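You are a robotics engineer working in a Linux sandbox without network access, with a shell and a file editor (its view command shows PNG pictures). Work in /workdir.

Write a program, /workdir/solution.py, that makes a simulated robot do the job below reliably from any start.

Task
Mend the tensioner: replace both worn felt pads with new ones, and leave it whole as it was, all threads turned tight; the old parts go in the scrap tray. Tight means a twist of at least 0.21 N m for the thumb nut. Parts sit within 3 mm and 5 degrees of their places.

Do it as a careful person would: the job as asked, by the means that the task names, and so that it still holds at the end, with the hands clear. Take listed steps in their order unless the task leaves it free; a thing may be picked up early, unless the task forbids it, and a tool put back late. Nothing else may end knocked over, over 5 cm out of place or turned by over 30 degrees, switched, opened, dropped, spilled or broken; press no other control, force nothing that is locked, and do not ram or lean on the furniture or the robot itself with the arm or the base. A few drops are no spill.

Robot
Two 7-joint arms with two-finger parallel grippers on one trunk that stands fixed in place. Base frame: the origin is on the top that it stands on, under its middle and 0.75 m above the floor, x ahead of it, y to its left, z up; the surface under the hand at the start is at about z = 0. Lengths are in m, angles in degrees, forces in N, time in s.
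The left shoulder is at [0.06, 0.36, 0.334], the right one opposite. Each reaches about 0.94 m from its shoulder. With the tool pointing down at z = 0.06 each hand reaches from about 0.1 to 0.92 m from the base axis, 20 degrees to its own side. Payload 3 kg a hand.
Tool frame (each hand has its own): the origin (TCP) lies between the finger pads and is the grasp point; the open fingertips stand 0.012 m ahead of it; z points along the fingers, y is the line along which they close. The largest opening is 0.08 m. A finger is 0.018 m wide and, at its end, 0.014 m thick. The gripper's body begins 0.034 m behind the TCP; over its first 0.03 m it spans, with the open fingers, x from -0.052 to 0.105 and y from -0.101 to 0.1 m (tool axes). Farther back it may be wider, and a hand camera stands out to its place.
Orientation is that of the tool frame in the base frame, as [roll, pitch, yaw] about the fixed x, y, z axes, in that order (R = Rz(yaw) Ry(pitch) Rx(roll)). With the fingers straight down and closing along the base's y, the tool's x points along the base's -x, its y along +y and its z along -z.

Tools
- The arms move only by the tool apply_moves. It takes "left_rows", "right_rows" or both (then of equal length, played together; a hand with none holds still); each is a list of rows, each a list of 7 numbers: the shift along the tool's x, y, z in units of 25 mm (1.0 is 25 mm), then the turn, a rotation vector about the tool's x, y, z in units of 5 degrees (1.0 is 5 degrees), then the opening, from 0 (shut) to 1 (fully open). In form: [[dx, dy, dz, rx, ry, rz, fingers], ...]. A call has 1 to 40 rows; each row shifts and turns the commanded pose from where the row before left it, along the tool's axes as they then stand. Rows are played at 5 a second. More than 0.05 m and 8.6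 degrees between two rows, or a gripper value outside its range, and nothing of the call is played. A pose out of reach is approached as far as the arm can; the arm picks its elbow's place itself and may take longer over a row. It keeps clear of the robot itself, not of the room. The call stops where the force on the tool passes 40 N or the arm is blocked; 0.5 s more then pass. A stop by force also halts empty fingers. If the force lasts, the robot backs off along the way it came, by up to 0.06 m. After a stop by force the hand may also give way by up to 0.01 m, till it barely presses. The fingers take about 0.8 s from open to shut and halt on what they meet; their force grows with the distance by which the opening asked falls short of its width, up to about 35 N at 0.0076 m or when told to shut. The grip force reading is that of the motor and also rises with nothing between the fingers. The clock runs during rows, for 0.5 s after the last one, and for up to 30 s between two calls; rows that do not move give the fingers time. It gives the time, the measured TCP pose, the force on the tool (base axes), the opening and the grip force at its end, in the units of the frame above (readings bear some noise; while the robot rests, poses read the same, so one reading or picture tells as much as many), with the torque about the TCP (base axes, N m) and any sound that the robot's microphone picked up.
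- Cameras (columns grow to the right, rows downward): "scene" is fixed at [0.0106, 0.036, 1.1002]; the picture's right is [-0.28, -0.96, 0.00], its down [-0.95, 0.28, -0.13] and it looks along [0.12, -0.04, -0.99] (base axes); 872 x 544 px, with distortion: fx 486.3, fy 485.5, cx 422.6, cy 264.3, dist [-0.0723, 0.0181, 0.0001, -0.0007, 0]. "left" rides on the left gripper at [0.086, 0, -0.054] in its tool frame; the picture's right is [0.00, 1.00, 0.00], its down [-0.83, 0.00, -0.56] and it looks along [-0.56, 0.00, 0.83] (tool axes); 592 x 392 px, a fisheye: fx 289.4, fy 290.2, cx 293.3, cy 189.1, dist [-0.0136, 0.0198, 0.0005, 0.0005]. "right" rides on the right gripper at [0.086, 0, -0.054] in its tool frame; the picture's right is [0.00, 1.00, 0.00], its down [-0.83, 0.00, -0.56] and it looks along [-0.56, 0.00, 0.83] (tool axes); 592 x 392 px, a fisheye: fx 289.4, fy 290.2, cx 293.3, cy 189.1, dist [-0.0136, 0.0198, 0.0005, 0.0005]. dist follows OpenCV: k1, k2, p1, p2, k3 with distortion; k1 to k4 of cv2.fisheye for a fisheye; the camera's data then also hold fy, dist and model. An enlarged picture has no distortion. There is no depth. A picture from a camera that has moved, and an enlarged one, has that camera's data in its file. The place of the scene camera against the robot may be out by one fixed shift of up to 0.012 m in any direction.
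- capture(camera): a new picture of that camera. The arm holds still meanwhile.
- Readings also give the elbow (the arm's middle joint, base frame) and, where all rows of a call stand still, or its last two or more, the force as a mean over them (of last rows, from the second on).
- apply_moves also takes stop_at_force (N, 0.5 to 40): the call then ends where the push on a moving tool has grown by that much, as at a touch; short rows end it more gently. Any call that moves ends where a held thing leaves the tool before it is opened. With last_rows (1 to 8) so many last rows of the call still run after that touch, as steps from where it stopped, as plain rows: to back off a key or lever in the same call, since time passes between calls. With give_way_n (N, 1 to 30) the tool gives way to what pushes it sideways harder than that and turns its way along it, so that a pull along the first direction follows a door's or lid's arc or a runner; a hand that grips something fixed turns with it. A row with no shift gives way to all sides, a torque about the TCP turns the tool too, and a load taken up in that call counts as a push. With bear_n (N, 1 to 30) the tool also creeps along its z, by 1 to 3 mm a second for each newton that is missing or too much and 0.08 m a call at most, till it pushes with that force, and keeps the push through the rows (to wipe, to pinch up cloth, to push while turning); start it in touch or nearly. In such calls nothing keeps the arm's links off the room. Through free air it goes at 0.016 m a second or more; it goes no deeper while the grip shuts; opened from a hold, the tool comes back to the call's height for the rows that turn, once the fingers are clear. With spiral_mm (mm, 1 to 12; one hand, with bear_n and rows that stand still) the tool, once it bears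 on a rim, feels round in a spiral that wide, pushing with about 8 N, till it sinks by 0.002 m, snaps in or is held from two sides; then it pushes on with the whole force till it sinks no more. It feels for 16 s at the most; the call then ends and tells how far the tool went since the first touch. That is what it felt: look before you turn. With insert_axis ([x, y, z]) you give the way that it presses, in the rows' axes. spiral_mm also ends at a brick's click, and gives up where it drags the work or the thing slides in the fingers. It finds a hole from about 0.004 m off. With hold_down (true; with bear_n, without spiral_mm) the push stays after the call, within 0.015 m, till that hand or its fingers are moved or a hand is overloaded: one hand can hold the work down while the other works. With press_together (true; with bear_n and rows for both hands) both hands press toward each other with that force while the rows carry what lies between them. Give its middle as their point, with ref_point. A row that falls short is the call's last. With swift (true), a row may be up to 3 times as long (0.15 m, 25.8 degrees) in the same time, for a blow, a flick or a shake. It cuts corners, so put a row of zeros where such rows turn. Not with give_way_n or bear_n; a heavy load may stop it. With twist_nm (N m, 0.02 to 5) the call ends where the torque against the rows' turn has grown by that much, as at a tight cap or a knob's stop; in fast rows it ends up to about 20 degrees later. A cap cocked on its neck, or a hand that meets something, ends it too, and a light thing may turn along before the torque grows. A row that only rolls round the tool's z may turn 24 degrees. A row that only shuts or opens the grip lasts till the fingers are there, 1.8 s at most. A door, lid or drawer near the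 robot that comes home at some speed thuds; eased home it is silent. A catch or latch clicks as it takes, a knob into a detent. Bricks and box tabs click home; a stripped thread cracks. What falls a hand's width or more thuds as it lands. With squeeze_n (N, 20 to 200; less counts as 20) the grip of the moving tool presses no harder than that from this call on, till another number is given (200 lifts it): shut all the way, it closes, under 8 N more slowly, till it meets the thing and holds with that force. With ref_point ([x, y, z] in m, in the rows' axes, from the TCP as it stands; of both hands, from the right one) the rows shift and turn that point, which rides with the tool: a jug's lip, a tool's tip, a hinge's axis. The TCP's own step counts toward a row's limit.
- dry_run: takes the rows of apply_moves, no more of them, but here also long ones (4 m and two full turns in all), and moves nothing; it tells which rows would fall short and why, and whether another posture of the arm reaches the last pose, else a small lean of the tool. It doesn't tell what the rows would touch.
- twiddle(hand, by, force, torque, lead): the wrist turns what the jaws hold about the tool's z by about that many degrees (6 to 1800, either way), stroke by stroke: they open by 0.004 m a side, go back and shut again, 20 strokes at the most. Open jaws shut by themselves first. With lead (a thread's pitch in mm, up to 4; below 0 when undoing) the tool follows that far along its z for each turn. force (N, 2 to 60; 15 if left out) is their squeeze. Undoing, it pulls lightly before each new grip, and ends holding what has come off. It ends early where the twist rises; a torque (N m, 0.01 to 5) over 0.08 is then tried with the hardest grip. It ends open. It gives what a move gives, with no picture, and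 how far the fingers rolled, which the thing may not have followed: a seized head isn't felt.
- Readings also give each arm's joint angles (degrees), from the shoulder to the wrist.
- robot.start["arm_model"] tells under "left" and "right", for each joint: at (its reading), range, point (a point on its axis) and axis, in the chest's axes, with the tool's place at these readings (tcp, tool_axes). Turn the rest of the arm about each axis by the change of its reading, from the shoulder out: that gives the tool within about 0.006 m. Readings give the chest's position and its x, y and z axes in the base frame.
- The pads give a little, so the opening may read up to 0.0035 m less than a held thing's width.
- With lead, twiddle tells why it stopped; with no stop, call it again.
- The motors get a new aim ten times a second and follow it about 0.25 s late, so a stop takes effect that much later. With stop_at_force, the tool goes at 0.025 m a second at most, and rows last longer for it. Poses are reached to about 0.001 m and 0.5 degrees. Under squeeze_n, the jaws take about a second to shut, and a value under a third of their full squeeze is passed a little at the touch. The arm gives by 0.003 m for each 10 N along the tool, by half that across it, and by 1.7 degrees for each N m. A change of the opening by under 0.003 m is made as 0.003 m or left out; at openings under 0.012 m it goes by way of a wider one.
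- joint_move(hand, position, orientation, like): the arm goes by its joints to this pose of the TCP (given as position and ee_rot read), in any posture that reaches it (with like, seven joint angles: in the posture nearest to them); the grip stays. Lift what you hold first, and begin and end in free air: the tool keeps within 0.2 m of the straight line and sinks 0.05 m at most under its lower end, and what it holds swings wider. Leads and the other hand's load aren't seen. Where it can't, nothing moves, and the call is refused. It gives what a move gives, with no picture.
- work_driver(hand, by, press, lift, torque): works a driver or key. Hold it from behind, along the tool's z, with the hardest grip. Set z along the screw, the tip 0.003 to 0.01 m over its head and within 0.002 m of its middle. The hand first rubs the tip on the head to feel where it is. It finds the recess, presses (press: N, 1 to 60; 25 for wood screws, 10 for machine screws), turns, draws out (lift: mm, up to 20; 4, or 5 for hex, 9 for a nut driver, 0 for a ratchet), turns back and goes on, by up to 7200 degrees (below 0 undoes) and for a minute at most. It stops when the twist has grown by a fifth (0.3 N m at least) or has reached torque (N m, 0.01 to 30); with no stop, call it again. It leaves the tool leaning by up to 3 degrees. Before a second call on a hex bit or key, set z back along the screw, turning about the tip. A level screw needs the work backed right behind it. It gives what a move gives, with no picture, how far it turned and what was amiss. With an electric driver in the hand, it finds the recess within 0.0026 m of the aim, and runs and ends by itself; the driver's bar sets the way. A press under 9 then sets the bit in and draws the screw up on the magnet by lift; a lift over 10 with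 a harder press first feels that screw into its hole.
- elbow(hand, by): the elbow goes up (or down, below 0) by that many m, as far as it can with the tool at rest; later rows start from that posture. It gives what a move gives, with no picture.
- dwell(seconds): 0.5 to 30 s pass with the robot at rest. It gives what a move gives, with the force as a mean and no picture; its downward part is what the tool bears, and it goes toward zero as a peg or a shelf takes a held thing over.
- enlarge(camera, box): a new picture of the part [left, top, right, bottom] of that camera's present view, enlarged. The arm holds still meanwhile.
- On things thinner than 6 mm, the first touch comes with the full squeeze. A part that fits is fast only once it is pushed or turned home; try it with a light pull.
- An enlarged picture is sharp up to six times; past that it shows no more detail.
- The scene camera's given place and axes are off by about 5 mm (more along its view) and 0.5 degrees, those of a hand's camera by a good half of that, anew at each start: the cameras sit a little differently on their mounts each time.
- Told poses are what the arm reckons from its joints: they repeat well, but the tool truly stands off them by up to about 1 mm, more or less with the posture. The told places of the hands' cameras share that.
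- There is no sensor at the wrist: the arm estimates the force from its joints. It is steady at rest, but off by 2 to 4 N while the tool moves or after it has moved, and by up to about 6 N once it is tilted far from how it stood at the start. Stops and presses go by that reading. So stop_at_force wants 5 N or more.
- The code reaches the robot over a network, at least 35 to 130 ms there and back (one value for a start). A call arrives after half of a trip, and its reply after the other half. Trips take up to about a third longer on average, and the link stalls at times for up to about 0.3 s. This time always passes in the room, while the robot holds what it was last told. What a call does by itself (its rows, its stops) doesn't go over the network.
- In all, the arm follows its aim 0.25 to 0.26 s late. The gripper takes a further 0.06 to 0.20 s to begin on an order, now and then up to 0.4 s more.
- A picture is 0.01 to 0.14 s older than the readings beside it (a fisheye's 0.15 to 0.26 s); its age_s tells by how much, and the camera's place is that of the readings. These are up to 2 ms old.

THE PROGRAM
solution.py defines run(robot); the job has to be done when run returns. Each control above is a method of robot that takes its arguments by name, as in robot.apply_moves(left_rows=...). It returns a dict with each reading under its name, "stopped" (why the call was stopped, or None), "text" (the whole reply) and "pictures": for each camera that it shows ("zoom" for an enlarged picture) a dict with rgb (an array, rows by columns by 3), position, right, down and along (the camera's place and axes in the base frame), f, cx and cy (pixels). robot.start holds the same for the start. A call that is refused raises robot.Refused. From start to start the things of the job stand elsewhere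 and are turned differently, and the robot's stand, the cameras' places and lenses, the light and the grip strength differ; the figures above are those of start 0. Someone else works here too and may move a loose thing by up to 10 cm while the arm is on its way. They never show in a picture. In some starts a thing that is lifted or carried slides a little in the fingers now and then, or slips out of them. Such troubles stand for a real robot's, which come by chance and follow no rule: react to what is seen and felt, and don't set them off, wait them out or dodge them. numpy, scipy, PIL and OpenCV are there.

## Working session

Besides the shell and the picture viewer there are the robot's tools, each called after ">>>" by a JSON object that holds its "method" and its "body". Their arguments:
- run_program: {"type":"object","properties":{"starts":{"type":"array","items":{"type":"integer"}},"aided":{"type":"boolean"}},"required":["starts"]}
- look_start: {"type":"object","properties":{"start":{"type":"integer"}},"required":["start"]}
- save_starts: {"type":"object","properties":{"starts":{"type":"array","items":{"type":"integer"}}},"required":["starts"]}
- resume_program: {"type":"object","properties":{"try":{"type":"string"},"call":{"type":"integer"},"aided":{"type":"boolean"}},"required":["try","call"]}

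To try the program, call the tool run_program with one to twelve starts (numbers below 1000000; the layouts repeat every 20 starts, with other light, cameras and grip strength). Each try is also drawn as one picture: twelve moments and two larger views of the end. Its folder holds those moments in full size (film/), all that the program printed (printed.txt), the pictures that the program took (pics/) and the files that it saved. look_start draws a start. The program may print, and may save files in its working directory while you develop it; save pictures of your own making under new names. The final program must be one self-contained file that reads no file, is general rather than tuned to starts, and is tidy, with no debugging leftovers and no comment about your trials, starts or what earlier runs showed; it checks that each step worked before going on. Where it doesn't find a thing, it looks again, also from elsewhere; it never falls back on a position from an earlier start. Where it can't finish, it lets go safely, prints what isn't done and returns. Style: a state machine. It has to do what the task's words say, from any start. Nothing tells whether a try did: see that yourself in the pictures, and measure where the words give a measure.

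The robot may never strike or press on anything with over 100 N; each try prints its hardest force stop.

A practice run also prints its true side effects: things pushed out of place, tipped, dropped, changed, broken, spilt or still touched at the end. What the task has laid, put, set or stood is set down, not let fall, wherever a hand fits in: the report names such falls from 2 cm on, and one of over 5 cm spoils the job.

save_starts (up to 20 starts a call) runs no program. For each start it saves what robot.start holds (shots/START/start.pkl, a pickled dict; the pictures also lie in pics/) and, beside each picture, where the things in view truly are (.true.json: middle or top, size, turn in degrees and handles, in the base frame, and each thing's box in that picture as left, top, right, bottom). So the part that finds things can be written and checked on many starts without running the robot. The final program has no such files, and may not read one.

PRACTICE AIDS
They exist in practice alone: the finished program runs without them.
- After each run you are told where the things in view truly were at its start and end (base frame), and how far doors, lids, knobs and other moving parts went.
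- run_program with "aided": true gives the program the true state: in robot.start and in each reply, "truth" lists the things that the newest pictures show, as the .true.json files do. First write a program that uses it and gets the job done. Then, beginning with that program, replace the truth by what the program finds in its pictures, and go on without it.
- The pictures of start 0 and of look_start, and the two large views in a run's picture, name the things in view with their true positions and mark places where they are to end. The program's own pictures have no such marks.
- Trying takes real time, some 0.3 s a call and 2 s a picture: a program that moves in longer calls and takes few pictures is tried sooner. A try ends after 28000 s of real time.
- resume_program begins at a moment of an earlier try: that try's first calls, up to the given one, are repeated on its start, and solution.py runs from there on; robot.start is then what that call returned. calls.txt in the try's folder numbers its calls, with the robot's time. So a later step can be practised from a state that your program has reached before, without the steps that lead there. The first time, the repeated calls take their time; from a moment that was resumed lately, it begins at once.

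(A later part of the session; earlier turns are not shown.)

View /workdir/runs/070_start817/film.png

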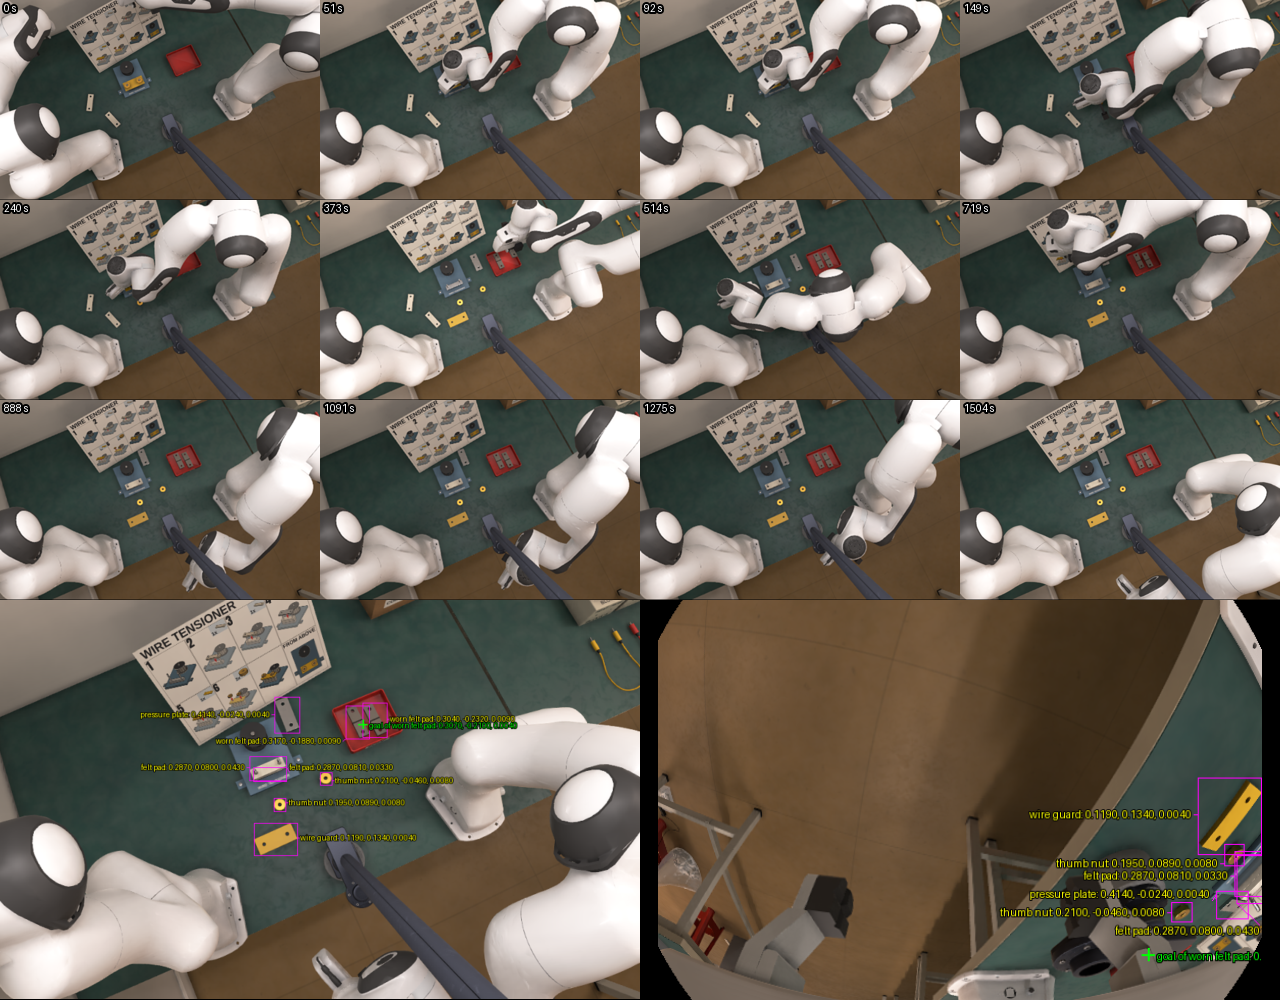

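```bash
cd /workdir; ls dev dev/src; wc -l dev/src/*; cat dev/build.sh; cat dev/src/27_locate.py
```

```text
dev:
base.py
build.sh
cal014.pkl
dbg.py
dq.sh
dr.sh
e1.py
e10.py
e2.py
e3.py
e4.py
e5.py
e6.py
e7.py
e8.py
e9.py
final_v1.py
final_v2.py
fk.py
jg.sh
juggle.py
log.sh
mont.py
ov.py
pads.py
scan0.py
sj.sh
sm.sh
src
src_v1
src_v2
src_v3
src_v4
src_v5
src_v6
src_v7
st.sh
stats.py
sub.py
sv.py
t1.py
t_cal.py
t_carve.py
t_dead.py
t_find.py
t_fk.py
t_g.py
t_g2.py
t_hand.py
t_id.py
t_ik.py
t_l0.py
t_mask.py
t_nh.py
t_nh2.py
t_nh3.py
t_plan.py
t_s1.py
t_search.py
t_sh.py
t_sh2.py
t_sh3.py
t_sh4.py
t_spool.py
t_steep.py
t_tp.py
t_tray.py
t_true.py
t_well.py

dev/src:
00_head.py
10_parts.py
20_vision.py
25_find.py
27_locate.py
30_arm.py
40_bench.py
45_plan.py
50_job.py
    14 dev/src/00_head.py
   174 dev/src/10_parts.py
   223 dev/src/20_vision.py
   148 dev/src/25_find.py
   164 dev/src/27_locate.py
   228 dev/src/30_arm.py
   186 dev/src/40_bench.py
   215 dev/src/45_plan.py
   769 dev/src/50_job.py
  2121 total
#!/bin/bash
# build.sh [final]
cd /workdir/dev
cat src/*.py > /workdir/solution.py
if [ "$1" != final ]; then
  S=$(python - <<'P'
import re
s=open('/workdir/solution.py').read()
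s=s[s.index('# ----- states'):s.index('# ----- what is known')]
print(re.findall(r'def (\w+)\(self\)',s))
P
)
  echo "STATES = $S" >> /workdir/solution.py; cat dbg.py >> /workdir/solution.py
fi
python -m py_compile /workdir/solution.py && python -m pyflakes /workdir/solution.py 2>/dev/null; wc -l /workdir/solution.py
# ---------------------------------------------------------------------------------------------
# Seeing a part that has fallen, however it lies
# ---------------------------------------------------------------------------------------------

def wire_frame(kind):
    """Points and tangents along all of a part's edges, and the normals of the two faces at each."""
    edges = []
    if kind is NUT:
        circles = [(0, -0.0004, 0.015, 1, 20), (0, 0.0004 + NUT.boss - NUT.height, 0.015, -1, 20), (0, 0, 0.0042, 1, 8),
                   (0, -NUT.height, 0.008, -1, 12), (0, -NUT.height, 0.0046, -1, 8)]
    else:
        circles = [(x, z, HOLE_RADIUS, face, 6)
                   for x in (-STUD_OFFSET, STUD_OFFSET) for z, face in ((0, 1), (-kind.height, -1))]
        half, axes = kind.size / 2, np.eye(3)
        for (axis, count), one, other in product(((0, 9), (1, 4), (2, 1)), (-1, 1), (-1, 1)):
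            one, other = one * axes[axis - 1], other * axes[axis - 2]
            edges += [((along * axes[axis] + one + other - UP) * half, axes[axis], one, other)
                      for along in np.linspace(-1, 1, 2 * count + 1)[1::2]]
    for x, z, radius, face, count in circles:
        edges += [(point, tangent, face * UP, np.cross(tangent, UP) if radius > 0.01 else face * UP)
                  for point, tangent in zip(*arc(x, z, radius, 0, 360, count))]
    return np.float32(edges).transpose(1, 0, 2)


def flesh(kind):
    """Points spread through a part's body."""
    if kind is NUT:
        return np.vstack([arc(0, z, 0.011, 0, 360, 6)[0] for z in (-0.002, -0.009)])
    half = np.array([kind.length / 2 - 0.004, kind.width / 2 - 0.004, 0.0])
    return lattice(np.linspace(-1, 1, 6), (-1, 1), [0]) * half + kind.middle


def edge_maps(view):
    """For each of eight directions, how clear an edge runs that way through each pixel."""
    red, green, blue = np.log(view.rgb + 12).transpose(2, 0, 1)
    shades = np.stack([green, 1.5 * (red - green), blue - green], -1)
    du, dv = (cv2.Sobel(shades, -1, *order) / 8 for order in ((1, 0), (0, 1)))
    doubled = ((du + 1j * dv) ** 2).sum(-1)
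    size, across = np.sqrt(np.abs(doubled)), np.angle(doubled) / 2
    v, u = np.indices(size.shape, np.float32)
    beside = [cv2.remap(size, u + side * np.cos(across), v + side * np.sin(across), cv2.INTER_LINEAR)
              for side in (-1, 1)]
    worth = (size >= np.maximum(*beside)) * size ** 2 / (size ** 2 + 0.03 ** 2)
    return np.stack([worth * np.sin(across - k * np.pi / 8) ** 8 for k in range(8)], -1).astype(np.float32)


class Search:
    """Finds the pose of a part near a spot from several pictures, by breeding ever better guesses."""
    CELL, RADIUS, TOP = 0.003, 0.15, 0.12
    LIKELY, SURE, CERTAIN = 0.35, 0.45, 0.55

    def __init__(self, views, kind, spot, room):
        self.views, self.kind, self.room, self.random = views, kind, room, np.random.default_rng(0)
        self.edges = [edge_maps(view) for view in views]
        xs, ys = (np.arange(middle - self.RADIUS, middle + self.RADIUS, self.CELL) for middle in spot[:2])
        self.cells = lattice(xs, ys, np.arange(self.CELL / 2, self.TOP, self.CELL)).reshape(len(xs), len(ys), -1, 3)
        votes = np.zeros(self.cells.shape[:3])
        for view in views:
            red, blue, told = plan_view(view, self.cells)
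            votes += told * (1.0 * has_colour(kind.colour, red, blue) - 1.5 * has_colour('mat', red, blue))
        votes[room.is_solid(self.cells)] = 0
        self.filled = np.pad(np.clip(votes / max(2, len(views) - 1), 0, 1), 1)

    def colour_score(self, places, turns):
        points = flesh(self.kind)
        if self.kind is PLATE:      # only the face that is uppermost has its colour; the others mirror the mat
            up = turns[:, None, 2]
            uppermost = (np.abs(up) == np.abs(up[..., 1:]).max(-1, keepdims=True))
            points = np.where(uppermost, PLATE.middle + np.sign(up) * PLATE.size / 2, points)
        points = points @ turns.transpose(0, 2, 1) + places[:, None]
        index = np.rint((points - self.cells[0, 0, 0]) / self.CELL).astype(int) + 1
        return self.filled[tuple(np.clip(index, 0, np.array(self.filled.shape) - 1).transpose(2, 0, 1))].mean(1)

    def footing_score(self, places, turns, slack):
        """Less than 1 for guesses that float, and much less for those that sink into what is under them."""
        gaps = self.room.gaps_under(skin(self.kind) @ turns.transpose(0, 2, 1) + places[:, None]).min(1)
        floating = np.interp(gaps - slack, (0.001, 0.002, 0.012, 0.03), (1, 0.85, 0.85, 0.6))
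        return floating * np.exp(-(np.minimum(0, gaps + slack) / 0.003) ** 2)

    def edge_score(self, places, turns, maps):
        """How well the edges that show of each guess lie on those of the better pictures."""
        points, tangents, one, other = wire_frame(self.kind)[:, None] @ np.float32(turns).transpose(0, 2, 1)
        points, scores = points + np.float32(places)[:, None], []
        if self.kind is PLATE:
            one, other = (normals * (normals[..., 2:] > 0.6) for normals in (one, other))
        for view, edges in zip(self.views, maps):
            sight = np.float32(view.camera.p) - points
            sight /= np.linalg.norm(sight, axis=-1, keepdims=True)
            seen = np.maximum((sight * one).sum(-1), (sight * other).sum(-1)) > 0.15
            pixels = view.project(points)
            along = view.project(points + 0.001 * tangents) - pixels
            way = np.rint(np.arctan2(along[..., 1], along[..., 0]) * 8 / np.pi).astype(int) % 8
            inside = view.shows(pixels)
            u, v = (np.rint(pixels).astype(int) * inside[..., None]).transpose(2, 0, 1)
            scores.append((edges[v, u, way] * inside * seen).sum(1) / (seen.sum(1) + 1))
        return np.sort(scores, axis=0)[-3:].mean(0)

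    def first_guesses(self, count):
        """Poses round the cells that have the part's colour: level, upside down, or anyhow."""
        weights = self.filled[1:-1, 1:-1, 1:-1].ravel() ** 4 + 1e-12
        middles = self.cells.reshape(-1, 3)[self.random.choice(len(weights), count, p=weights / weights.sum())]
        angles = self.random.uniform(-180, 180, (count, 3))
        angles[:, :2] *= [1, 0.3] * self.random.choice([0, 0.2, 1], (count, 1))
        angles[:, 0] += self.random.choice([0, 90, 180], count, p=[0.4, 0.2, 0.4])
        turns = turn('xyz', angles)
        return middles + self.random.normal(0, self.CELL / 2, (count, 3)) - turns @ self.kind.middle, turns

    def run(self):
        """The best pose, and how sure it is. Guesses that lie face up, on edge and face down breed apart."""
        places, turns = self.first_guesses(300_000)
        best = np.argsort(-self.colour_score(places, turns) + self.random.uniform(0, 0.2, len(places)))[:15_000]
        places, turns, middle = places[best], turns[best], self.kind.middle
        for blur, parents in ((4, 200), (3, 100), (2.5, 50), (2, 30), (1.5, 15), (1.2, 8), (1, 4), (1, 2)):
            maps = [np.minimum(1, cv2.GaussianBlur(edges, (0, 0), blur) * 2.5 * blur) for edges in self.edges]
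            scores = self.edge_score(places, turns, maps) * (0.5 + 0.5 * self.colour_score(places, turns))
            scores *= self.footing_score(places, turns, 0.0008 * blur)
            order = np.argsort(-scores)
            pose, sureness = Frame(places[order[0]], turns[order[0]]), float(scores[order[0]])
            faces = np.digitize(turns[order, 2, 2], (-0.7, 0.7))
            order = np.resize(np.concatenate([order[faces == face][:parents] for face in range(3)]), 3600)
            noise = self.random.normal(0, 1, (len(order), 6)) * self.random.uniform(0, 0.0007 * blur, (len(order), 1))
            noise[:3 * parents] = 0
            middles = places[order] + turns[order] @ middle + noise[:, :3]
            swing = 2 * noise[:, 3:] / [self.kind.width, self.kind.length, self.kind.length]
            turns = turns[order] @ Rotation.from_rotvec(swing).as_matrix()
            places = middles - turns @ middle
        return pose, sureness


def at_rest(kind, pose):
    """The part in a pose that was found, made level and laid on the mat if it nearly is."""
    part = Part(kind, pose)
    if kind is not NUT and part.tilt > 90:      # bars are alike on both faces
        part = part.turned_over
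    slope = wrap(0, part.tilt, 180)
    if abs(part.tilt - slope) > (12 if kind is NUT else 3.5):
        return part
    part = Part.lying(kind, part.middle, -90 if kind is NUT else part.bearing, slope)
    return Part(kind, part.pose.at_height(kind.height)) if abs(part.pose.p[2] - kind.height) < 0.003 else part


def resembles(views, part):
    """Whether the pictures agree that a part is of its kind. Pads differ only by the groove."""
    kind, verdicts = part.kind, []
    if part.lies_on_mat and not any(is_there(view, kind, snap_level(view, kind, part.pose, 0.003)) for view in views):
        return False
    for view, pose in product(views, (part.pose, part.turned_over.pose)):
        eye = pose.inverse().apply(view.camera.p)
        if kind.soft and eye[2] > 0.4 * np.linalg.norm(eye) and view.shows(view.project(pose.apply(skin(kind)))).all():
            verdicts.append(is_grooved(top_colours(view, kind, pose)) == kind.grooved)
    return np.mean(verdicts or [True]) >= 0.5


def make_out(views, kind, spot, room):
    """The likeliest part of a kind near a spot. Other things like it are passed over."""
    for _ in range(3):
        pose, sureness = Search(views, kind, spot, room).run()
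        part = at_rest(kind, pose)
        if sureness < Search.LIKELY or resembles(views, part):
            return replace(part, sureness=sureness)
        room = Room(room.bench, [*room.boxes, box_of(part)])
    return part
```

```bash
cd /workdir; cat dev/src/50_job.py
```

```text
# ---------------------------------------------------------------------------------------------
# The job
# ---------------------------------------------------------------------------------------------

LOOKOUTS = [Stance(np.array(point), heading, pitch) for point, heading, pitch in (
    ([0.36, -0.20, 0.36], -90, 12), ([0.27, 0.10, 0.31], -90, 12), ([0.24, 0.24, 0.31], -90, 20),
    ([0.22, 0.12, 0.31], 0, 12), ([0.24, 0.10, 0.31], -200, 20), ([0.40, -0.25, 0.31], -200, 12),
    ([0.36, -0.15, 0.31], -20, 12))]
OFF_THE_WALL = np.array([-0.04, 0.0, 0.035])
LEFT_ARM_AWAY = dict(position=[0.367, 0.419, 0.832], orientation=[-173.0, 8.9, -179.1],
                     like=[60, -8, -60, 35, 0, 140, 0])

TO_UNDO, OFF, TO_TIGHTEN, TIGHT = 'to undo', 'off', 'to tighten', 'tight'
HALF_TURNS = 13                 # from where a nut's thread takes until it is home
LEAD = 0.000625                 # of half a turn
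UNDO_FROM, TIGHTEN_FROM = -160, 20
LEAST_TWIST, AMPLE_TWIST = 0.27, 0.45
PATIENCE, MOST_STEPS = 20, 200


class Job:
    """The state machine. Each state is a method that returns the next state.

    make_room, survey and measure lead to decide, which picks the next step from what is known: undo_nut, lift_off,
    set_aside or discard while taking apart; fetch, fit_part, start_nut or tighten_nut while putting together; and at
    last inspect. A step that fails its check raises Trouble, which leads to recover and from there back to decide.
    """

    def __init__(self, robot):
        self.robot, self.arm, self.left_arm = robot, Arm(robot, 'right'), Arm(robot, 'left')
        self.bench, self.mount, self.mat = Bench(), np.zeros(6), None
        self.site = self.tray = None        # the frames of the guard in its place, and of the tray
        self.stack = list(WORN_STACK)
        self.nuts, self.half_turns = [TO_UNDO, TO_UNDO], [HALF_TURNS, HALF_TURNS]
        self.idle_twist = []
        self.loose, self.scrap = [], []     # parts on the bench; poses of pads in the tray's frame
        self.refuted, self.taken = [], []   # parts that were not there; places found occupied
        self.tried = []                     # grasps and shoves that have not got the part that is sought
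        self.held = self.hold = None        # the kind in the hand, and its frame in the tool's
        self.doubts = 0                     # how many holds in a row were not seen to be square
        self.astray = None                  # the part to be searched for if the step fails
        self.fell = False                   # whether that part was not set down but slipped out
        self.views, self.tour = [], iter(LOOKOUTS)
        self.resume = self.make_room

    def run(self):
        state, troubles = self.make_room, 0
        for _ in range(MOST_STEPS):
            try:
                state = state()
            except (Trouble, self.robot.Refused) as trouble:
                print(f'Trouble in {state.__name__}: {trouble}')
                state, troubles = self.recover, troubles + 1
            if state is None:
                return
            if troubles > PATIENCE:
                break
        self.give_up()

    # ----- states: getting ready

    def make_room(self):
        """Lift the left arm out of the way and bring the right one up to look."""
        left, right = (arm.stance.shifted(OFF_THE_WALL) for arm in (self.left_arm, self.arm))
        self.left_arm.move(left, left.at_height(0.45), replace(left, p=np.array([0.46, 0.40, 0.68])))
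        self.resume = self.survey
        self.robot.joint_move(hand='left', **LEFT_ARM_AWAY)
        self.arm.move(right, right.at_height(0.42), replace(LOOKOUTS[0].at_height(0.42), heading=-135))
        return self.survey

    def survey(self):
        """Find the tensioner by its guard, seen alike from two places."""
        views = []
        for lookout in LOOKOUTS:
            self.arm.move(lookout)
            views.append(self.look())
            guard = find_guard(views[-1])
            if guard and may_reach(over := Stance(guard.at_height(HIGH).p + [-0.02, 0.03, 0], -90, 12)):
                self.arm.move(over)
                views.append(self.look())
                if (again := find_guard(views[-1])) and apart(guard.p, again.p) < 0.025:
                    self.site, self.views = again.facing(-90), views
                    return self.measure
        raise Trouble('the tensioner is not in sight')

    def measure(self):
        """Look at the guard from all round, for its exact place and the camera's."""
        views = []
        for swing, z in ((0, 0.22), (-80, 0.13), (0, 0.12), (80, 0.13)):
            self.arm.move(Stance(self.site.at_height(z).p, self.site.yaw + swing))
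            views.append(self.look())
        mount, site = calibrate(views, self.site, studs_with_nuts)
        if min(support(view, GUARD, site, studs_with_nuts(site)) for view in views) < 0.75:
            raise Trouble('the guard could not be measured')
        self.mount, self.site = mount, site
        for view in [*self.views, views[0]][::-1]:
            view.camera = view.told.nudged(mount)
            self.note_tray(view)
            self.note(view, NEW_PAD)
        self.resume = self.decide
        return self.decide

    def decide(self):
        """Pick the next step. What has fallen or is astray is seen to first."""
        is_tidy = all(part.lies_on_mat for part in self.loose)
        if self.held is WORN_PAD and self.holds_level():
            return self.discard
        if self.held is not None:
            if not (is_tidy and self.held is self.wanted and self.holds_squarely()):
                return self.set_aside
            return self.start_nut if self.held is NUT else self.fit_part
        if self.astray is not None:
            return self.search
        if not is_tidy:
            return self.fetch
        if TO_UNDO in self.nuts:
            return self.undo_nut
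        if TO_TIGHTEN in self.nuts:
            return self.tighten_nut
        if self.wanted is not None:
            return self.fetch
        return self.lift_off if self.stack != MENDED_STACK[:len(self.stack)] else self.inspect

    # ----- states: taking apart

    def undo_nut(self):
        """Turn a nut off by half turns, until it comes away at a light pull."""
        stud = self.nuts.index(TO_UNDO)
        self.reach_nut(stud, UNDO_FROM)
        for _ in range(HALF_TURNS + 8):
            self.grip_nut(stud, UNDO_FROM)
            self.arm.move(replace(self.arm.stance, heading=UNDO_FROM + 180), swing=22.5)
            self.half_turns[stud] = max(-1, self.half_turns[stud] - 1)
            if self.half_turns[stud] < 0 and self.arm.feel(self.arm.height + 0.008, 8, 0.002, slack=0.01):
                self.nuts[stud], self.held, self.hold = OFF, NUT, plain_hold(NUT)
                self.rise()
                return self.set_aside
        raise Trouble('a thumb nut does not come off')

    def lift_off(self):
        """Take the top part of the stack off the studs."""
        part = Part(self.stack[-1], self.seat(self.stack))
        self.go(Grasp().stance(part).at_height(TRAVEL))
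        self.stack.pop()
        self.astray = part
        if not self.sits(self.look(), part, bare_studs(self.site)):
            raise Trouble(f'the {part.kind.name} is not seen on the stack')
        self.take(part, Grasp())
        return self.decide

    def set_aside(self):
        """Put the held part down on the mat, as nearly flat and upright as the hand can."""
        kind, room, here = self.held, self.room(whole=True), self.arm.stance
        leeway = 0.006 if self.measure_hold() else None
        slope, at_last = righted(kind, Part(kind, here.frame @ self.hold).slope(here.heading) - here.pitch)
        yaws = [here.heading, *range(-270, 90, 45 if self.holds_level() else 15)] if kind is NUT else (-90, -180, 0)
        next_grasp = Grasp(pitch=LEAST_PITCH if at_last == 180 else 0)
        toppling = Frame(np.zeros(3), turn('x', 30 if kind.flat else 0))
        places = (Part.lying(kind, pose.p, pose.yaw, slope).pose @ toppling
                  for pose in parking_places(kind.flat or kind, yaws, next_grasp, self.site, room, self.loose))
        goal = self.go_over(room, (self.stance_on(pose, 0.0) for pose in places))
        self.put_down(goal, leeway)
        if abs(slope) < 3 and not kind.flat:
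            self.astray = Part(kind, Frame.level(*self.astray.pose.p[:2], kind.height, self.astray.pose.yaw))
            if self.sight(self.astray):
                self.loose.insert(0, self.astray)
                self.astray = None
        return self.decide

    def discard(self):
        """Lay the held worn pad in the tray, and see that it lies there."""
        if self.tray is None and not self.look_about(self.note_tray):
            raise Trouble('the scrap tray is nowhere in sight')
        tray = self.tray
        floors = [TRAY_FLOOR + level * WORN_PAD.height for level in range(len(self.scrap) + 1)]
        goal = self.go_over(self.room(), starmap(self.stance_on, tray_places(tray, floors)))
        if not self.note_tray(self.look()):
            if not self.look_about(self.note_tray):
                raise Trouble('the scrap tray is nowhere in sight')
            return self.discard
        if apart(self.tray.p, tray.p) > 0.004 or abs(wrap(self.tray.yaw - tray.yaw)) > 3:
            return self.discard
        self.put_down(goal, 0.012)
        view, pad = self.look(), self.astray.pose
        self.note_tray(view)
        for seen in patches(view, WORN_PAD, pad.p[2]):
            if self.astray and apart(seen.p, pad.p) < 0.015 and self.in_tray(seen):
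                self.scrap.append(self.tray.inverse() @ seen)
                self.astray = None
        return self.decide

    # ----- states: putting together

    def fetch(self):
        """Pick up a part that has fallen awkwardly, or else the one that is wanted next."""
        part = self.sought
        if part is None:
            return self.comb
        askew = abs(wrap(part.bearing - self.site.yaw, 0, 180))
        if part.kind is not NUT and part.tilt < 20 and askew < 8 and apart(part.middle, self.site.p) < 0.005:
            return self.press_home
        room, shape = self.room(but=part), part.shape
        options = ((grasp, grasp.stance(shape)) for grasp in grasps(shape))
        options = {stance: grasp for grasp, stance in options if stance.opening <= WIDE_OPEN}
        for tight in (room, room.snug()):
            goals = (goal for goal in options if tight.takes(goal, opening=shape.kind.width))
            way, goal = self.plan(room, tight, goals)
            if way:
                break
        else:
            return self.shove
        self.arm.move(*way)
        grasp, planned = options[goal], part.pose
        for reach in (0.012, 0.016) if part.lies_on_mat else ():
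            seen = self.sight(part) or part.sureness > 0
            if not seen or apart(part.pose.p, planned.p) > reach or abs(wrap(part.pose.yaw - planned.yaw)) > 8:
                self.arm.move(way[-1])
                if not seen:
                    self.loose.remove(part)
                    self.astray = part
                return self.decide
            self.arm.move(grasp.stance(part).raised(NEAR))
        self.loose.remove(part)
        self.take(shape, grasp)
        may_be_upside_down = part.kind is NUT and not part.lies_on_mat
        return self.set_aside if may_be_upside_down else self.decide

    def fit_part(self):
        """Lower the held part over the studs."""
        kind = self.held
        seat = self.seat([*self.stack, kind])
        above = seat.at_height(STUD_TOP + kind.height + 0.012)
        self.go(self.stance_for(seat).at_height(TRAVEL))
        self.arm.move(self.stance_for(above))
        if not self.is_held_well():
            self.rise()
            return self.set_aside
        self.arm.settle(self.stance_for(above))
        home = self.stance_for(seat).p[2]
        for force in (6, 8, 10, 12):
            arrived = self.arm.feel(home - (0.0005 if kind.soft else 0.004), force, 0.002)
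            if arrived or self.arm.height < home + 0.002 or not self.grips(kind):
                break
            bottom = (self.arm.frame @ self.hold).p[2] - kind.height
            if bottom > (STUD_TOP - 0.008 if kind.soft else STUD_SHOULDER - 0.002):    # the holes catch on the studs
                self.arm.feel_round(8, 3)
        if self.arm.height > home + 0.003:
            raise Trouble(f'the {kind.name} does not go down on the studs')
        self.let_go()
        self.arm.feel(STUD_TOP + 0.014, 10, 0.005)
        self.arm.move(Grasp().stance(Part(kind, seat)).at_height(TRAVEL))
        if not self.sits(self.look(), Part(kind, seat), bare_studs(self.site)):
            raise Trouble(f'the {kind.name} does not sit in its place')
        self.stack.append(kind)
        self.astray = None
        return self.decide

    def start_nut(self):
        """Set the held nut on a free stud."""
        stud = self.nuts.index(OFF)
        seat = Frame.level(*studs(self.site)[stud][:2], NUT_TOP + HALF_TURNS * LEAD, TIGHTEN_FROM)
        self.go(self.stance_for(seat).at_height(TRAVEL))
        if not self.is_held_well():
            return self.set_aside
        goal = self.stance_for(seat)
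        self.arm.settle(goal.raised(0.015))
        if self.arm.feel(goal.p[2] - 0.006, shift=0.002):
            raise Trouble('the thumb nut met no stud')
        if self.arm.height > goal.p[2] + 0.004:
            self.arm.feel_round(6, 3)
        if self.arm.height > goal.p[2] + 0.004:
            raise Trouble('the thumb nut does not go onto its stud')
        self.let_go()
        self.nuts[stud], self.half_turns[stud], self.astray = TO_TIGHTEN, 0, None
        return self.tighten_nut

    def tighten_nut(self):
        """Run a nut down by half turns and tighten it, measuring the twist."""
        stud = self.nuts.index(TO_TIGHTEN)
        self.reach_nut(stud, TIGHTEN_FROM)
        twist = 0.0
        for _ in range(HALF_TURNS + 10):
            self.grip_nut(stud, TIGHTEN_FROM)
            end = replace(self.arm.stance, heading=TIGHTEN_FROM - 180)
            if self.half_turns[stud] < HALF_TURNS - 2 and not self.arm.play([end], swing=22.5, twist_nm=0.3):
                self.idle_twist.append(self.arm.read('moment')[2])
            else:
                twist = self.turn_by_feel(end)
            if twist >= LEAST_TWIST:
                break
            self.half_turns[stud] += self.arm.stance.heading < end.heading + 90
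        if twist < LEAST_TWIST or self.half_turns[stud] < HALF_TURNS - 4:
            self.nuts[stud], self.half_turns[stud] = TO_UNDO, min(self.half_turns[stud], HALF_TURNS)
            raise Trouble('a thumb nut does not come home tight on its thread')
        print(f'A thumb nut is tight, at {twist:.2f} N m.')
        self.nuts[stud] = TIGHT
        self.rise()
        return self.decide

    def inspect(self):
        """Take a last look at the tensioner and draw the hand clear."""
< truncated lines 302-465 >
...lse [])
        boxes += [box_of(part) for part in self.loose + self.scrapped if part is not but]
        return Room(self.bench, boxes + self.taken * whole, [box_of(but)] if but else [])

    def in_tray(self, pose):
        return bool(self.tray and Box(self.tray, TRAY.length, TRAY.width).covers(pose.apply(skin(WORN_PAD))).all())

    def grips(self, kind):
        """Whether the fingers are shut on something about as wide as a part of this kind."""
        return (kind is not None and 0.6 * kind.width - 0.002 < self.arm.read('opening') < kind.width + 0.008
                and self.arm.read('finger_force') > 1.0)

    @property
    def slide(self):
        """How the held part is off a plain hold."""
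        return plain_hold(self.held).inverse() @ self.hold

    def holds_level(self):
        return self.slide.angle < 32 and abs(self.slide.R[2, 1]) < 0.1

    def holds_squarely(self):
        squeezed = self.held.soft and self.arm.stance.opening == 0
        return (abs(self.slide.p[0]) < 0.006 and abs(self.slide.p[2]) < 0.003 and not squeezed
                and Part(self.held, self.slide).tilt < 4 and abs(self.slide.yaw) < 2.5)

    def stance_for(self, pose):
        """How the hand must stand for the part that it holds to have a pose."""
        tool = pose @ self.hold.inverse()
        return Stance.of(tool, self.arm.stance.opening, natural_heading(tool.p))

    def stance_on(self, pose, floor):
        """The same, at the height at which the part, or else the hand, comes down on a floor."""
        stance = self.stance_for(pose)
        lowest = [stance.frame.apply(points)[:, 2].min() - clearance for points, clearance in (
            (self.hold.apply(skin(self.held)), 0), (finger_points(self.held.release), FINGER_CLEARANCE + 0.0002),
            (PALM, PALM_CLEARANCE + 0.0002))]
        return stance.raised(floor - min(lowest))

    # ----- looking

    def look(self):
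        self.arm.rest()
        picture = self.robot.capture(camera='right')['pictures']['right']
        if self.mat is None:
            self.mat = mat_colour(View(picture, self.mount, (1, 1, 1)))
        view = View(picture, self.mount, self.mat)
        if self.held is not PLATE:      # which mirrors the mat
            self.bench.add(view)
        return view

    def look_about(self, finds):
        """Look from one place after another until a picture shows what is sought. Returns whether one did."""
        for lookout in self.tour:
            way = self.route(self.room(), replace(lookout, opening=self.arm.stance.opening if self.held else WIDE_OPEN))
            if way:
                self.arm.move(*way)
                if finds(self.look()):
                    return True
        self.tour, self.refuted = iter(LOOKOUTS), []
        return False

    def note(self, view, kind, least=0.5):
        """Remember what may be loose parts of a kind. Returns whether there were new ones."""
        count = len(self.loose)
        for guess in patches(view, kind, kind.height):
            known = any(apart(guess.p, part.pose.p) < 0.02 for part in self.loose + self.scrapped + self.refuted)
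            if not known and apart(guess.p, self.site.p) > 0.035 and self.bench.lies_open(kind, guess):
                pose = snap_level(view, kind, guess, 0.008)
                if support(view, kind, pose) > least:
                    self.loose.append(Part(kind, pose))
        return len(self.loose) > count

    def note_tray(self, view):
        tray = find_tray(view, self.tray)
        self.tray = tray or self.tray
        return tray is not None

    def sight(self, part):
        """Bring the pose of a part on the mat up to date. Returns whether it is still there."""
        view = self.look()
        pose = snap_level(view, part.kind, part.pose, 0.012)
        if not is_there(view, part.kind, pose):
            return False
        part.pose = pose
        return True

    def locate(self, part, least=Search.SURE):
        """Look from all sides round the place where a part was. Returns it as it now lies, or None."""
        spot, room = part.middle, self.room(but=part)
        for _ in range(2):
            views, headings = [], natural_heading(spot) + np.arange(-120, 121, 60)
            for heading in headings[::1 if self.arm.stance.heading < headings[2] else -1]:
                if way := next(filter(None, (self.route(room, stance) for stance in lookouts(spot, heading))), None):
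                    self.arm.move(*way)
                    views.append(self.look())
            if len(views) < 2:
                return None
            room = self.room(but=part)
            found = make_out(views, part.kind.flat or part.kind, spot, room)
            if apart(found.middle, spot) < (0.08 if found.sureness > Search.SURE else 0.03):
                break
            spot = found.middle
        return replace(found, pose=found.pose.facing(part.pose.yaw)) if found.sureness > least else None

    def sits(self, view, part, uprights):
        """Whether a part is seen in its place on the studs."""
        pose = vote(view, part.kind, part.pose, (0.0015, 0.0015, 0, 0, 0, 1.5), uprights)
        pose = fit(view, part.kind, pose, (0.001, 0.001, 0.001, 0, 0, 1), uprights)
        return support(view, part.kind, pose, uprights) > 0.55

    def measure_hold(self):
        """See how the part sits in the fingers. Returns whether that could be told."""
        if self.held.flat or self.slide.angle > 45:
            return False
        view, kind, tool = self.look(), self.held, self.arm.frame
        if not self.grips(kind):
            raise Trouble(f'the {kind.name} has left the fingers')
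        if kind.soft:       # which is squeezed, and may stay a little askew
            kind = replace(kind, width=min(self.arm.read('opening'), kind.width))
        if kind is NUT:     # whose distance is hard to tell, so the hold that fits is kept
            kind = NUT_FACE
            pose = vote(view, kind, tool @ self.hold, (0.002, 0.0007, 0.001, 0, 0, 0))
            if support(view, kind, fit(view, kind, pose, (0.0007, 0.0004, 0.0007, 0.3, 1, 0))) > 0.7:
                return True
        pose = vote(view, kind, tool @ self.hold, (0.011, 0, 0.004, 0, 8, 6 * kind.soft))
        spin = 0 if kind is NUT_FACE else 2 if kind.soft else 0.3
        pose = fit(view, kind, pose, (0.002, 0.0004, 0.002, 0.3, 2, spin))
        if support(view, kind, pose) < 0.6:
            return False
        self.hold = tool.inverse() @ pose
        return True

    def is_held_well(self):
        """Whether the hold is seen to be square. Once the part has been taken anew twice, feel has to do."""
        doubted = self.doubts < 2 and not (self.measure_hold() and self.holds_squarely())
        self.doubts = self.doubts + 1 if doubted else 0
        return not doubted

    # ----- doing

    def fits(self, room, stance, winding=140):
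        load = (self.hold.apply(skin(self.held)), self.held.release) if self.held else ()
        return may_reach(stance, winding) and room.takes(stance, *load)

    def route(self, room, goal, below=(), kinds=(low_ways, high_ways)):
        """A free way in reach to a stance, from which the hand can go on to those below.

        If the arm's posture stands in the way, it is straightened first.
        """
        here, hub, hitch = self.arm.stance, self.site.at_height(TRAVEL).p, None
        if not self.fits(room, goal):
            return None
        for ways in kinds:
            free = (way for way in ways(here, goal, hub) if all(
                self.fits(room, stance, 160) if ways is low_ways else may_reach(stance, 160)
                for stance in steps(here, way, 0.02, 10)))
            for way in islice(free, 3):
                hitch = self.arm.hitch([*way, *below])
                if hitch is None:
                    return way
                if 'no clear posture' in hitch:
                    return None
        if hitch and self.arm.straighten():
            return self.route(room, goal, below, kinds)
        return None

    def plan(self, room, tight, goals):
        """One of the first of these low stances that fit in the tight room, and the way to its hover; or None twice.

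        What slips out on a high way bounces far, so a low way to a worse stance is preferred.
        """
        goals = islice((goal for goal in goals if self.fits(tight, goal) and self.fits(tight, goal.raised(NEAR))
                        and not goal.is_among(self.arm.balks + self.tried)), 72)
        while batch := list(islice(goals, 12 if self.held else 1)):
            for ways, goal in product((low_ways, high_ways), batch):
                if way := self.route(room, hover_over(goal), (goal.raised(NEAR), goal), [ways]):
                    return way, goal
        return None, None

    def go_over(self, room, goals):
        """Carry the held part to over one of these stances. Returns which."""
        way, goal = self.plan(room, room, goals)
        if way is None:
            raise Trouble(f'there is no room to put the {self.held.name} down')
        self.arm.move(*way)
        return goal

    def go(self, goal):
        way = self.route(self.room(), goal)
        if way is None:
            raise Trouble('there is no free way')
        self.arm.move(*way)

    def rise(self):
        """Go up to the height for travel, by feel as long as the fingers are among things."""
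        if not self.arm.feel(max(self.arm.stance.p[2], min(self.arm.stance.p[2] + 0.025, 0.105)), 15, 0.005):
            raise Trouble('the hand is caught')
        self.arm.move(self.arm.stance.at_height(max(TRAVEL, self.arm.stance.p[2])), shift=0.015)

    def shut(self, part):
        """Shut the fingers on a part. Returns whether they hold it.

        To pinch felt they start from close by, and again if they have overshot.
        """
        if not (part.kind.soft and part.is_level):
            self.arm.fingers(0.0)
            return self.grips(part.kind)
        for gap in (0.003, 0.004, 0.0025, 0.005):
            self.arm.fingers(part.kind.width + gap)
            self.arm.fingers(pinch(part.kind))
            self.arm.rest()
            if 1.8 < self.arm.read('finger_force') < 7:
                break
        return self.grips(part.kind)

    def take(self, part, grasp):
        """Shut the fingers on a part and lift it, slowly as long as it may be on the studs."""
        kind, goal, self.astray = part.kind, grasp.stance(part), part
        self.tried.append(goal)
        self.arm.settle(goal.raised(NEAR))
        if not self.arm.feel(goal.p[2], 8) and self.arm.height > goal.p[2] + 0.003:
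            raise Trouble(f'the fingers met something over the {kind.name}')
        if grasp.skew and kind.soft:    # a pinch would leave it askew
            self.arm.fingers(0.0)
        if not self.shut(part):
            raise Trouble(f'the fingers did not shut on the {kind.name}')
        self.held, self.hold = kind, grasp.hold(part)
        self.bench.clear(box_of(part))
        on_studs = apart(goal.p, self.site.p) < 0.06
        if not self.arm.feel(max(goal.p[2] + 0.02, (STUD_TOP + 0.025) * on_studs), 15, 0.004):
            raise Trouble(f'the {kind.name} is caught')
        self.arm.move(replace(hover_over(goal), opening=self.arm.stance.opening), shift=0.02)
        if not self.grips(kind):
            raise Trouble(f'the {kind.name} has left the fingers')
        self.tour, self.refuted, self.tried = iter(LOOKOUTS), [], []

    def put_down(self, goal, leeway):
        """Set the held part down; it may touch sooner by the leeway.

        Without one it is not known how the part hangs in the fingers, so it is felt for early and pressed flat.
        """
        kind, (early, force) = self.held, (NEAR, 6) if leeway else (2 * NEAR, 14)
        self.arm.move(goal.raised(early), shift=0.02)
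        self.arm.feel(goal.p[2] - (0.0005 if kind.soft else 0.004), force)
        if leeway and self.arm.height > goal.p[2] + leeway:
            self.taken.append(box_of(Part(kind, self.arm.frame @ self.hold)))
            raise Trouble(f'something lies where the {kind.name} was to go')
        self.let_go()
        goal = replace(goal, opening=self.arm.stance.opening)
        self.arm.move(goal.raised(NEAR), hover_over(goal), shift=0.02)

    def let_go(self):
        """Open the fingers a little. What they held is astray until it has been seen again."""
        opening = self.arm.read('opening') + 0.01
        if self.held is not None:
            self.astray, opening = Part(self.held, self.arm.frame @ self.hold), max(opening, self.held.release)
        self.held = self.hold = None
        self.arm.fingers(min(WIDE_OPEN, opening))

    def nut_stance(self, stud, heading):
        z = NUT_TOP + NUT.grip_height + max(0, HALF_TURNS - self.half_turns[stud]) * LEAD
        return Stance(np.array([*studs(self.site)[stud][:2], z]), heading, opening=NUT.release)

    def reach_nut(self, stud, heading):
        goal = self.nut_stance(stud, heading)
        if np.linalg.norm(goal.p - self.arm.stance.p) > 0.008:
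            self.go(goal.at_height(TRAVEL))
            self.arm.settle(goal.raised(0.025))
            if not self.arm.feel(goal.p[2], 8, 0.005):
                self.miss_nut(stud)

    def grip_nut(self, stud, heading):
        """Open, swing back to the start of a stroke, and shut on the nut."""
        here, start = self.arm.stance, self.nut_stance(stud, heading)
        self.arm.move(replace(here, opening=start.opening), replace(start, heading=here.heading), start, start,
                      replace(start, opening=0.0), swing=22.5)
        if abs(self.arm.read('opening') - NUT.width) > 0.004:
            self.miss_nut(stud)

    def miss_nut(self, stud):
        if self.half_turns[stud] < 3:       # so loose that it may have come off
            self.nuts[stud], self.astray = OFF, Part(NUT, Frame.level(*studs(self.site)[stud]))
        raise Trouble('the fingers did not get hold of a thumb nut')

    def turn_by_feel(self, end):
        """Turn a nut on in small steps. Returns the twist at which it came to bear, or 0.

        With a weak grip the fingers ride over the knurl, and so open a little, before the twist is ample.
        The reading has an offset, so the twist is taken as its fall when the fingers open.
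        """
        idle = np.median(self.idle_twist or [0.0])
        twists, narrowest = [], self.arm.read('opening')
        for stance in steps(self.arm.stance, [end], 0.01, 6):
            self.arm.move(stance)
            twists.append(self.arm.read('moment')[2])
            narrowest = min(narrowest, self.arm.read('opening'))
            rides, peak = self.arm.read('opening') > narrowest + 0.0004, max(twists[-4:])
            if peak - idle > (LEAST_TWIST if rides else AMPLE_TWIST):
                self.arm.fingers(NUT.release)
                return peak - self.arm.read('moment')[2]
        return 0.0


def run(robot):
    Job(robot).run()
```

```bash
cd /workdir; sed -n 298,470p dev/src/50_job.py
```

```text
        return self.decide

    def inspect(self):
        """Take a last look at the tensioner and draw the hand clear."""
        self.go(Stance(self.site.at_height(TRAVEL).p, self.site.yaw))
        if not self.sits(self.look(), Part(GUARD, self.site), studs_with_nuts(self.site)):
            raise Trouble('the guard is not seen in its place')
        self.go(LOOKOUTS[0])
        print('The tensioner is mended.')

    # ----- states: when something has gone wrong

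    def recover(self):
        """Get the hand free and clear of the work after a step has failed."""
        if self.resume != self.decide:
            self.arm.move(self.arm.stance.at_height(max(HIGH, self.arm.stance.p[2])))
            return self.resume
        self.arm.rest()
        if not self.grips(self.held):
            self.fell |= self.held is not None
            self.let_go()
        self.arm.ease()
        self.rise()
        return self.decide if self.held is None else self.set_aside

    def search(self):
        """Find out where a part has got to."""
        lost, self.astray = self.astray, None
        part = self.locate(lost)
        if part is None and lost.kind is not NUT and apart(lost.middle, self.site.p) < 0.015:
            self.loose.insert(0, Part(lost.kind, self.seat([*self.stack, lost.kind])))      # to be felt for
        elif part is None:
            self.refuted.append(lost)
            raise Trouble(f'the {lost.kind.name} is not near where it was')
        else:
            self.enter(part)
        return self.decide

    def comb(self):
        """Look all over the bench for the part that is wanted: from afar, and then spot by spot."""
        kind = self.wanted
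        if self.look_about(lambda view: self.note(view, kind, 0.25)):
            self.astray = self.loose.pop() if kind is NUT else None     # which may lie upside down
            return self.decide
        spots, found = lattice((0.08, 0.26, 0.44), np.arange(-0.54, 0.55, 0.18), [kind.height]), []
        for spot in sorted(spots, key=lambda spot: apart(spot, self.site.p)):
            if part := self.locate(Part(kind, Frame.level(*spot)), Search.LIKELY):
                found.append(part)
                if part.sureness > Search.CERTAIN:
                    break
        if not found:
            print(f'The {kind.name} is nowhere on the bench.')
            return self.give_up
        self.enter(max(found, key=lambda part: part.sureness))
        return self.decide

    def press_home(self):
        """Feel for a part that has slipped onto the studs and may hang askew there, press it down and take it anew."""
        part = self.sought
        seat = self.seat([*self.stack, part.kind])
        self.go(Stance(seat.at_height(TRAVEL).p, seat.yaw, opening=0.0))
        self.loose.remove(part)
        if self.arm.feel(seat.p[2] + FINGERTIP - 0.005, 8, 0.002):
            raise Trouble(f'the {part.kind.name} is not on the studs')
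        felt = seat.at_height(max(seat.p[2], self.arm.height - FINGERTIP))
        self.rise()
        self.take(Part(part.kind, felt), Grasp())
        return self.decide

    def shove(self):
        """Bring a part that the fingers cannot get round into the open."""
        noted = self.sought
        self.loose.remove(noted)
        part = noted if noted.sureness else self.locate(noted)
        if part is None:
            self.refuted.append(noted)
            return self.decide
        if apart(part.middle, noted.middle) > 0.01 or part.kind is WORN_PAD and self.in_tray(part.pose):
            self.enter(part)
            return self.decide
        room = self.room(but=part)
        tight, strokes = room.snug(), {}
        for options in shoves(part, tight):
            strokes.update(islice((stroke for stroke in options if all(self.fits(tight, end) for end in stroke)), 40))
        way, start = self.plan(room, tight, strokes)
        if not way:
            self.loose.insert(0, part)
            return self.clear_the_way
        self.astray = part
        self.tried.append(start)
        self.arm.move(*way, start.raised(NEAR))
        on_top = box_of(part).covers(start.p) and not start.opening
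        if self.arm.feel(start.p[2] - 0.008 * on_top) != on_top:
            self.arm.play([strokes[start].at_height(self.arm.stance.p[2] - 0.002 * on_top)], 0.004, stop_at_force=20)
            self.bench.clear(box_of(part))
        self.rise()
        return self.search

    def clear_the_way(self):
        """Remove what keeps the hand from a part: its loose neighbours, or else the top of the tensioner."""
        part, self.tried = self.sought, []
        neighbours = [other for other in self.loose if other is not part and apart(other.middle, part.middle) < 0.1]
        if neighbours and not part.hinders:
            neighbours[0].hinders = True
            return self.fetch
        if self.stack and apart(part.middle, self.site.p) < 0.08:
            self.nuts = [OFF if nut == OFF else TO_UNDO for nut in self.nuts]
            return self.undo_nut if TO_UNDO in self.nuts else self.lift_off
        self.loose.remove(part)
        self.refuted.append(part)
        raise Trouble(f'the hand cannot get at the {part.kind.name}')

    def give_up(self):
        """Set down what is held, draw the hand clear and tell what is left undone."""
        try:
            if self.held is not None:
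                self.rise()
                self.set_aside()
        except (Trouble, self.robot.Refused):
            self.arm.play([self.arm.stance.at_height(0.012)], 0.004, stop_at_force=6)
        self.arm.fingers(min(WIDE_OPEN, self.arm.read('opening') + 0.02))
        self.arm.play([self.arm.stance.at_height(HIGH)])
        print(f'Not finished. On the studs: {", ".join(kind.name for kind in self.stack) or "nothing"}; '
              f'thumb nuts: {" and ".join(self.nuts)}; worn pads in the tray: {len(self.scrap)} of 2.')

    # ----- what is known

    @property
    def wanted(self):
        """The kind of part to be brought next, if any."""
        if self.stack.count(WORN_PAD) + len(self.scrap) < 2:
            return WORN_PAD
        if self.stack == MENDED_STACK:
            return NUT if OFF in self.nuts else None
        return MENDED_STACK[len(self.stack)] if self.stack == MENDED_STACK[:len(self.stack)] else None

    @property
    def sought(self):
        """The loose part to be picked up next, if one is known."""
        due = (part for part in self.loose if part.hinders or not part.lies_on_mat or part.kind is self.wanted)
        return min(due, key=lambda part: (not part.hinders, part.lies_on_mat), default=None)

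    @property
    def scrapped(self):
        return [Part(WORN_PAD, self.tray @ pose) for pose in self.scrap]

    def enter(self, part):
        """Enter a part that has been found. What fell where it belongs counts as loose, to be set down anew."""
        kind, seat = part.kind, self.seat([*self.stack, part.kind])
        fell, self.fell = self.fell, False
        stud = int(np.argmin([apart(part.pose.p, stud) for stud in studs(self.site)]))
        if kind is NUT and part.tilt < 1 and apart(part.pose.p, studs(self.site)[stud]) < 0.004:
            self.nuts[stud], self.half_turns[stud] = TO_TIGHTEN if self.stack == MENDED_STACK else TO_UNDO, 0
        elif kind is not NUT and part.is_level and np.linalg.norm(part.pose.p - seat.p) < 0.004 and not fell:
            self.stack.append(kind)
        elif kind is WORN_PAD and self.in_tray(part.pose) and not fell:
            self.scrap.append(self.tray.inverse() @ part.pose)
        else:
            self.loose.insert(0, part)

    def seat(self, stack):
        """The pose of the top part of a stack."""
        return self.site.at_height(PEDESTAL_TOP + sum(kind.height for kind in stack))

    def room(self, but=None, whole=False):
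        """The room on the bench without one of the parts, or as it will be with the tensioner whole."""
        state = () if whole else (self.stack, [nut != OFF for nut in self.nuts])
        boxes = tensioner_boxes(self.site, *state) + (tray_boxes(self.tray) if self.tray else [])
        boxes += [box_of(part) for part in self.loose + self.scrapped if part is not but]
        return Room(self.bench, boxes + self.taken * whole, [box_of(but)] if but else [])

    def in_tray(self, pose):
        return bool(self.tray and Box(self.tray, TRAY.length, TRAY.width).covers(pose.apply(skin(WORN_PAD))).all())
```

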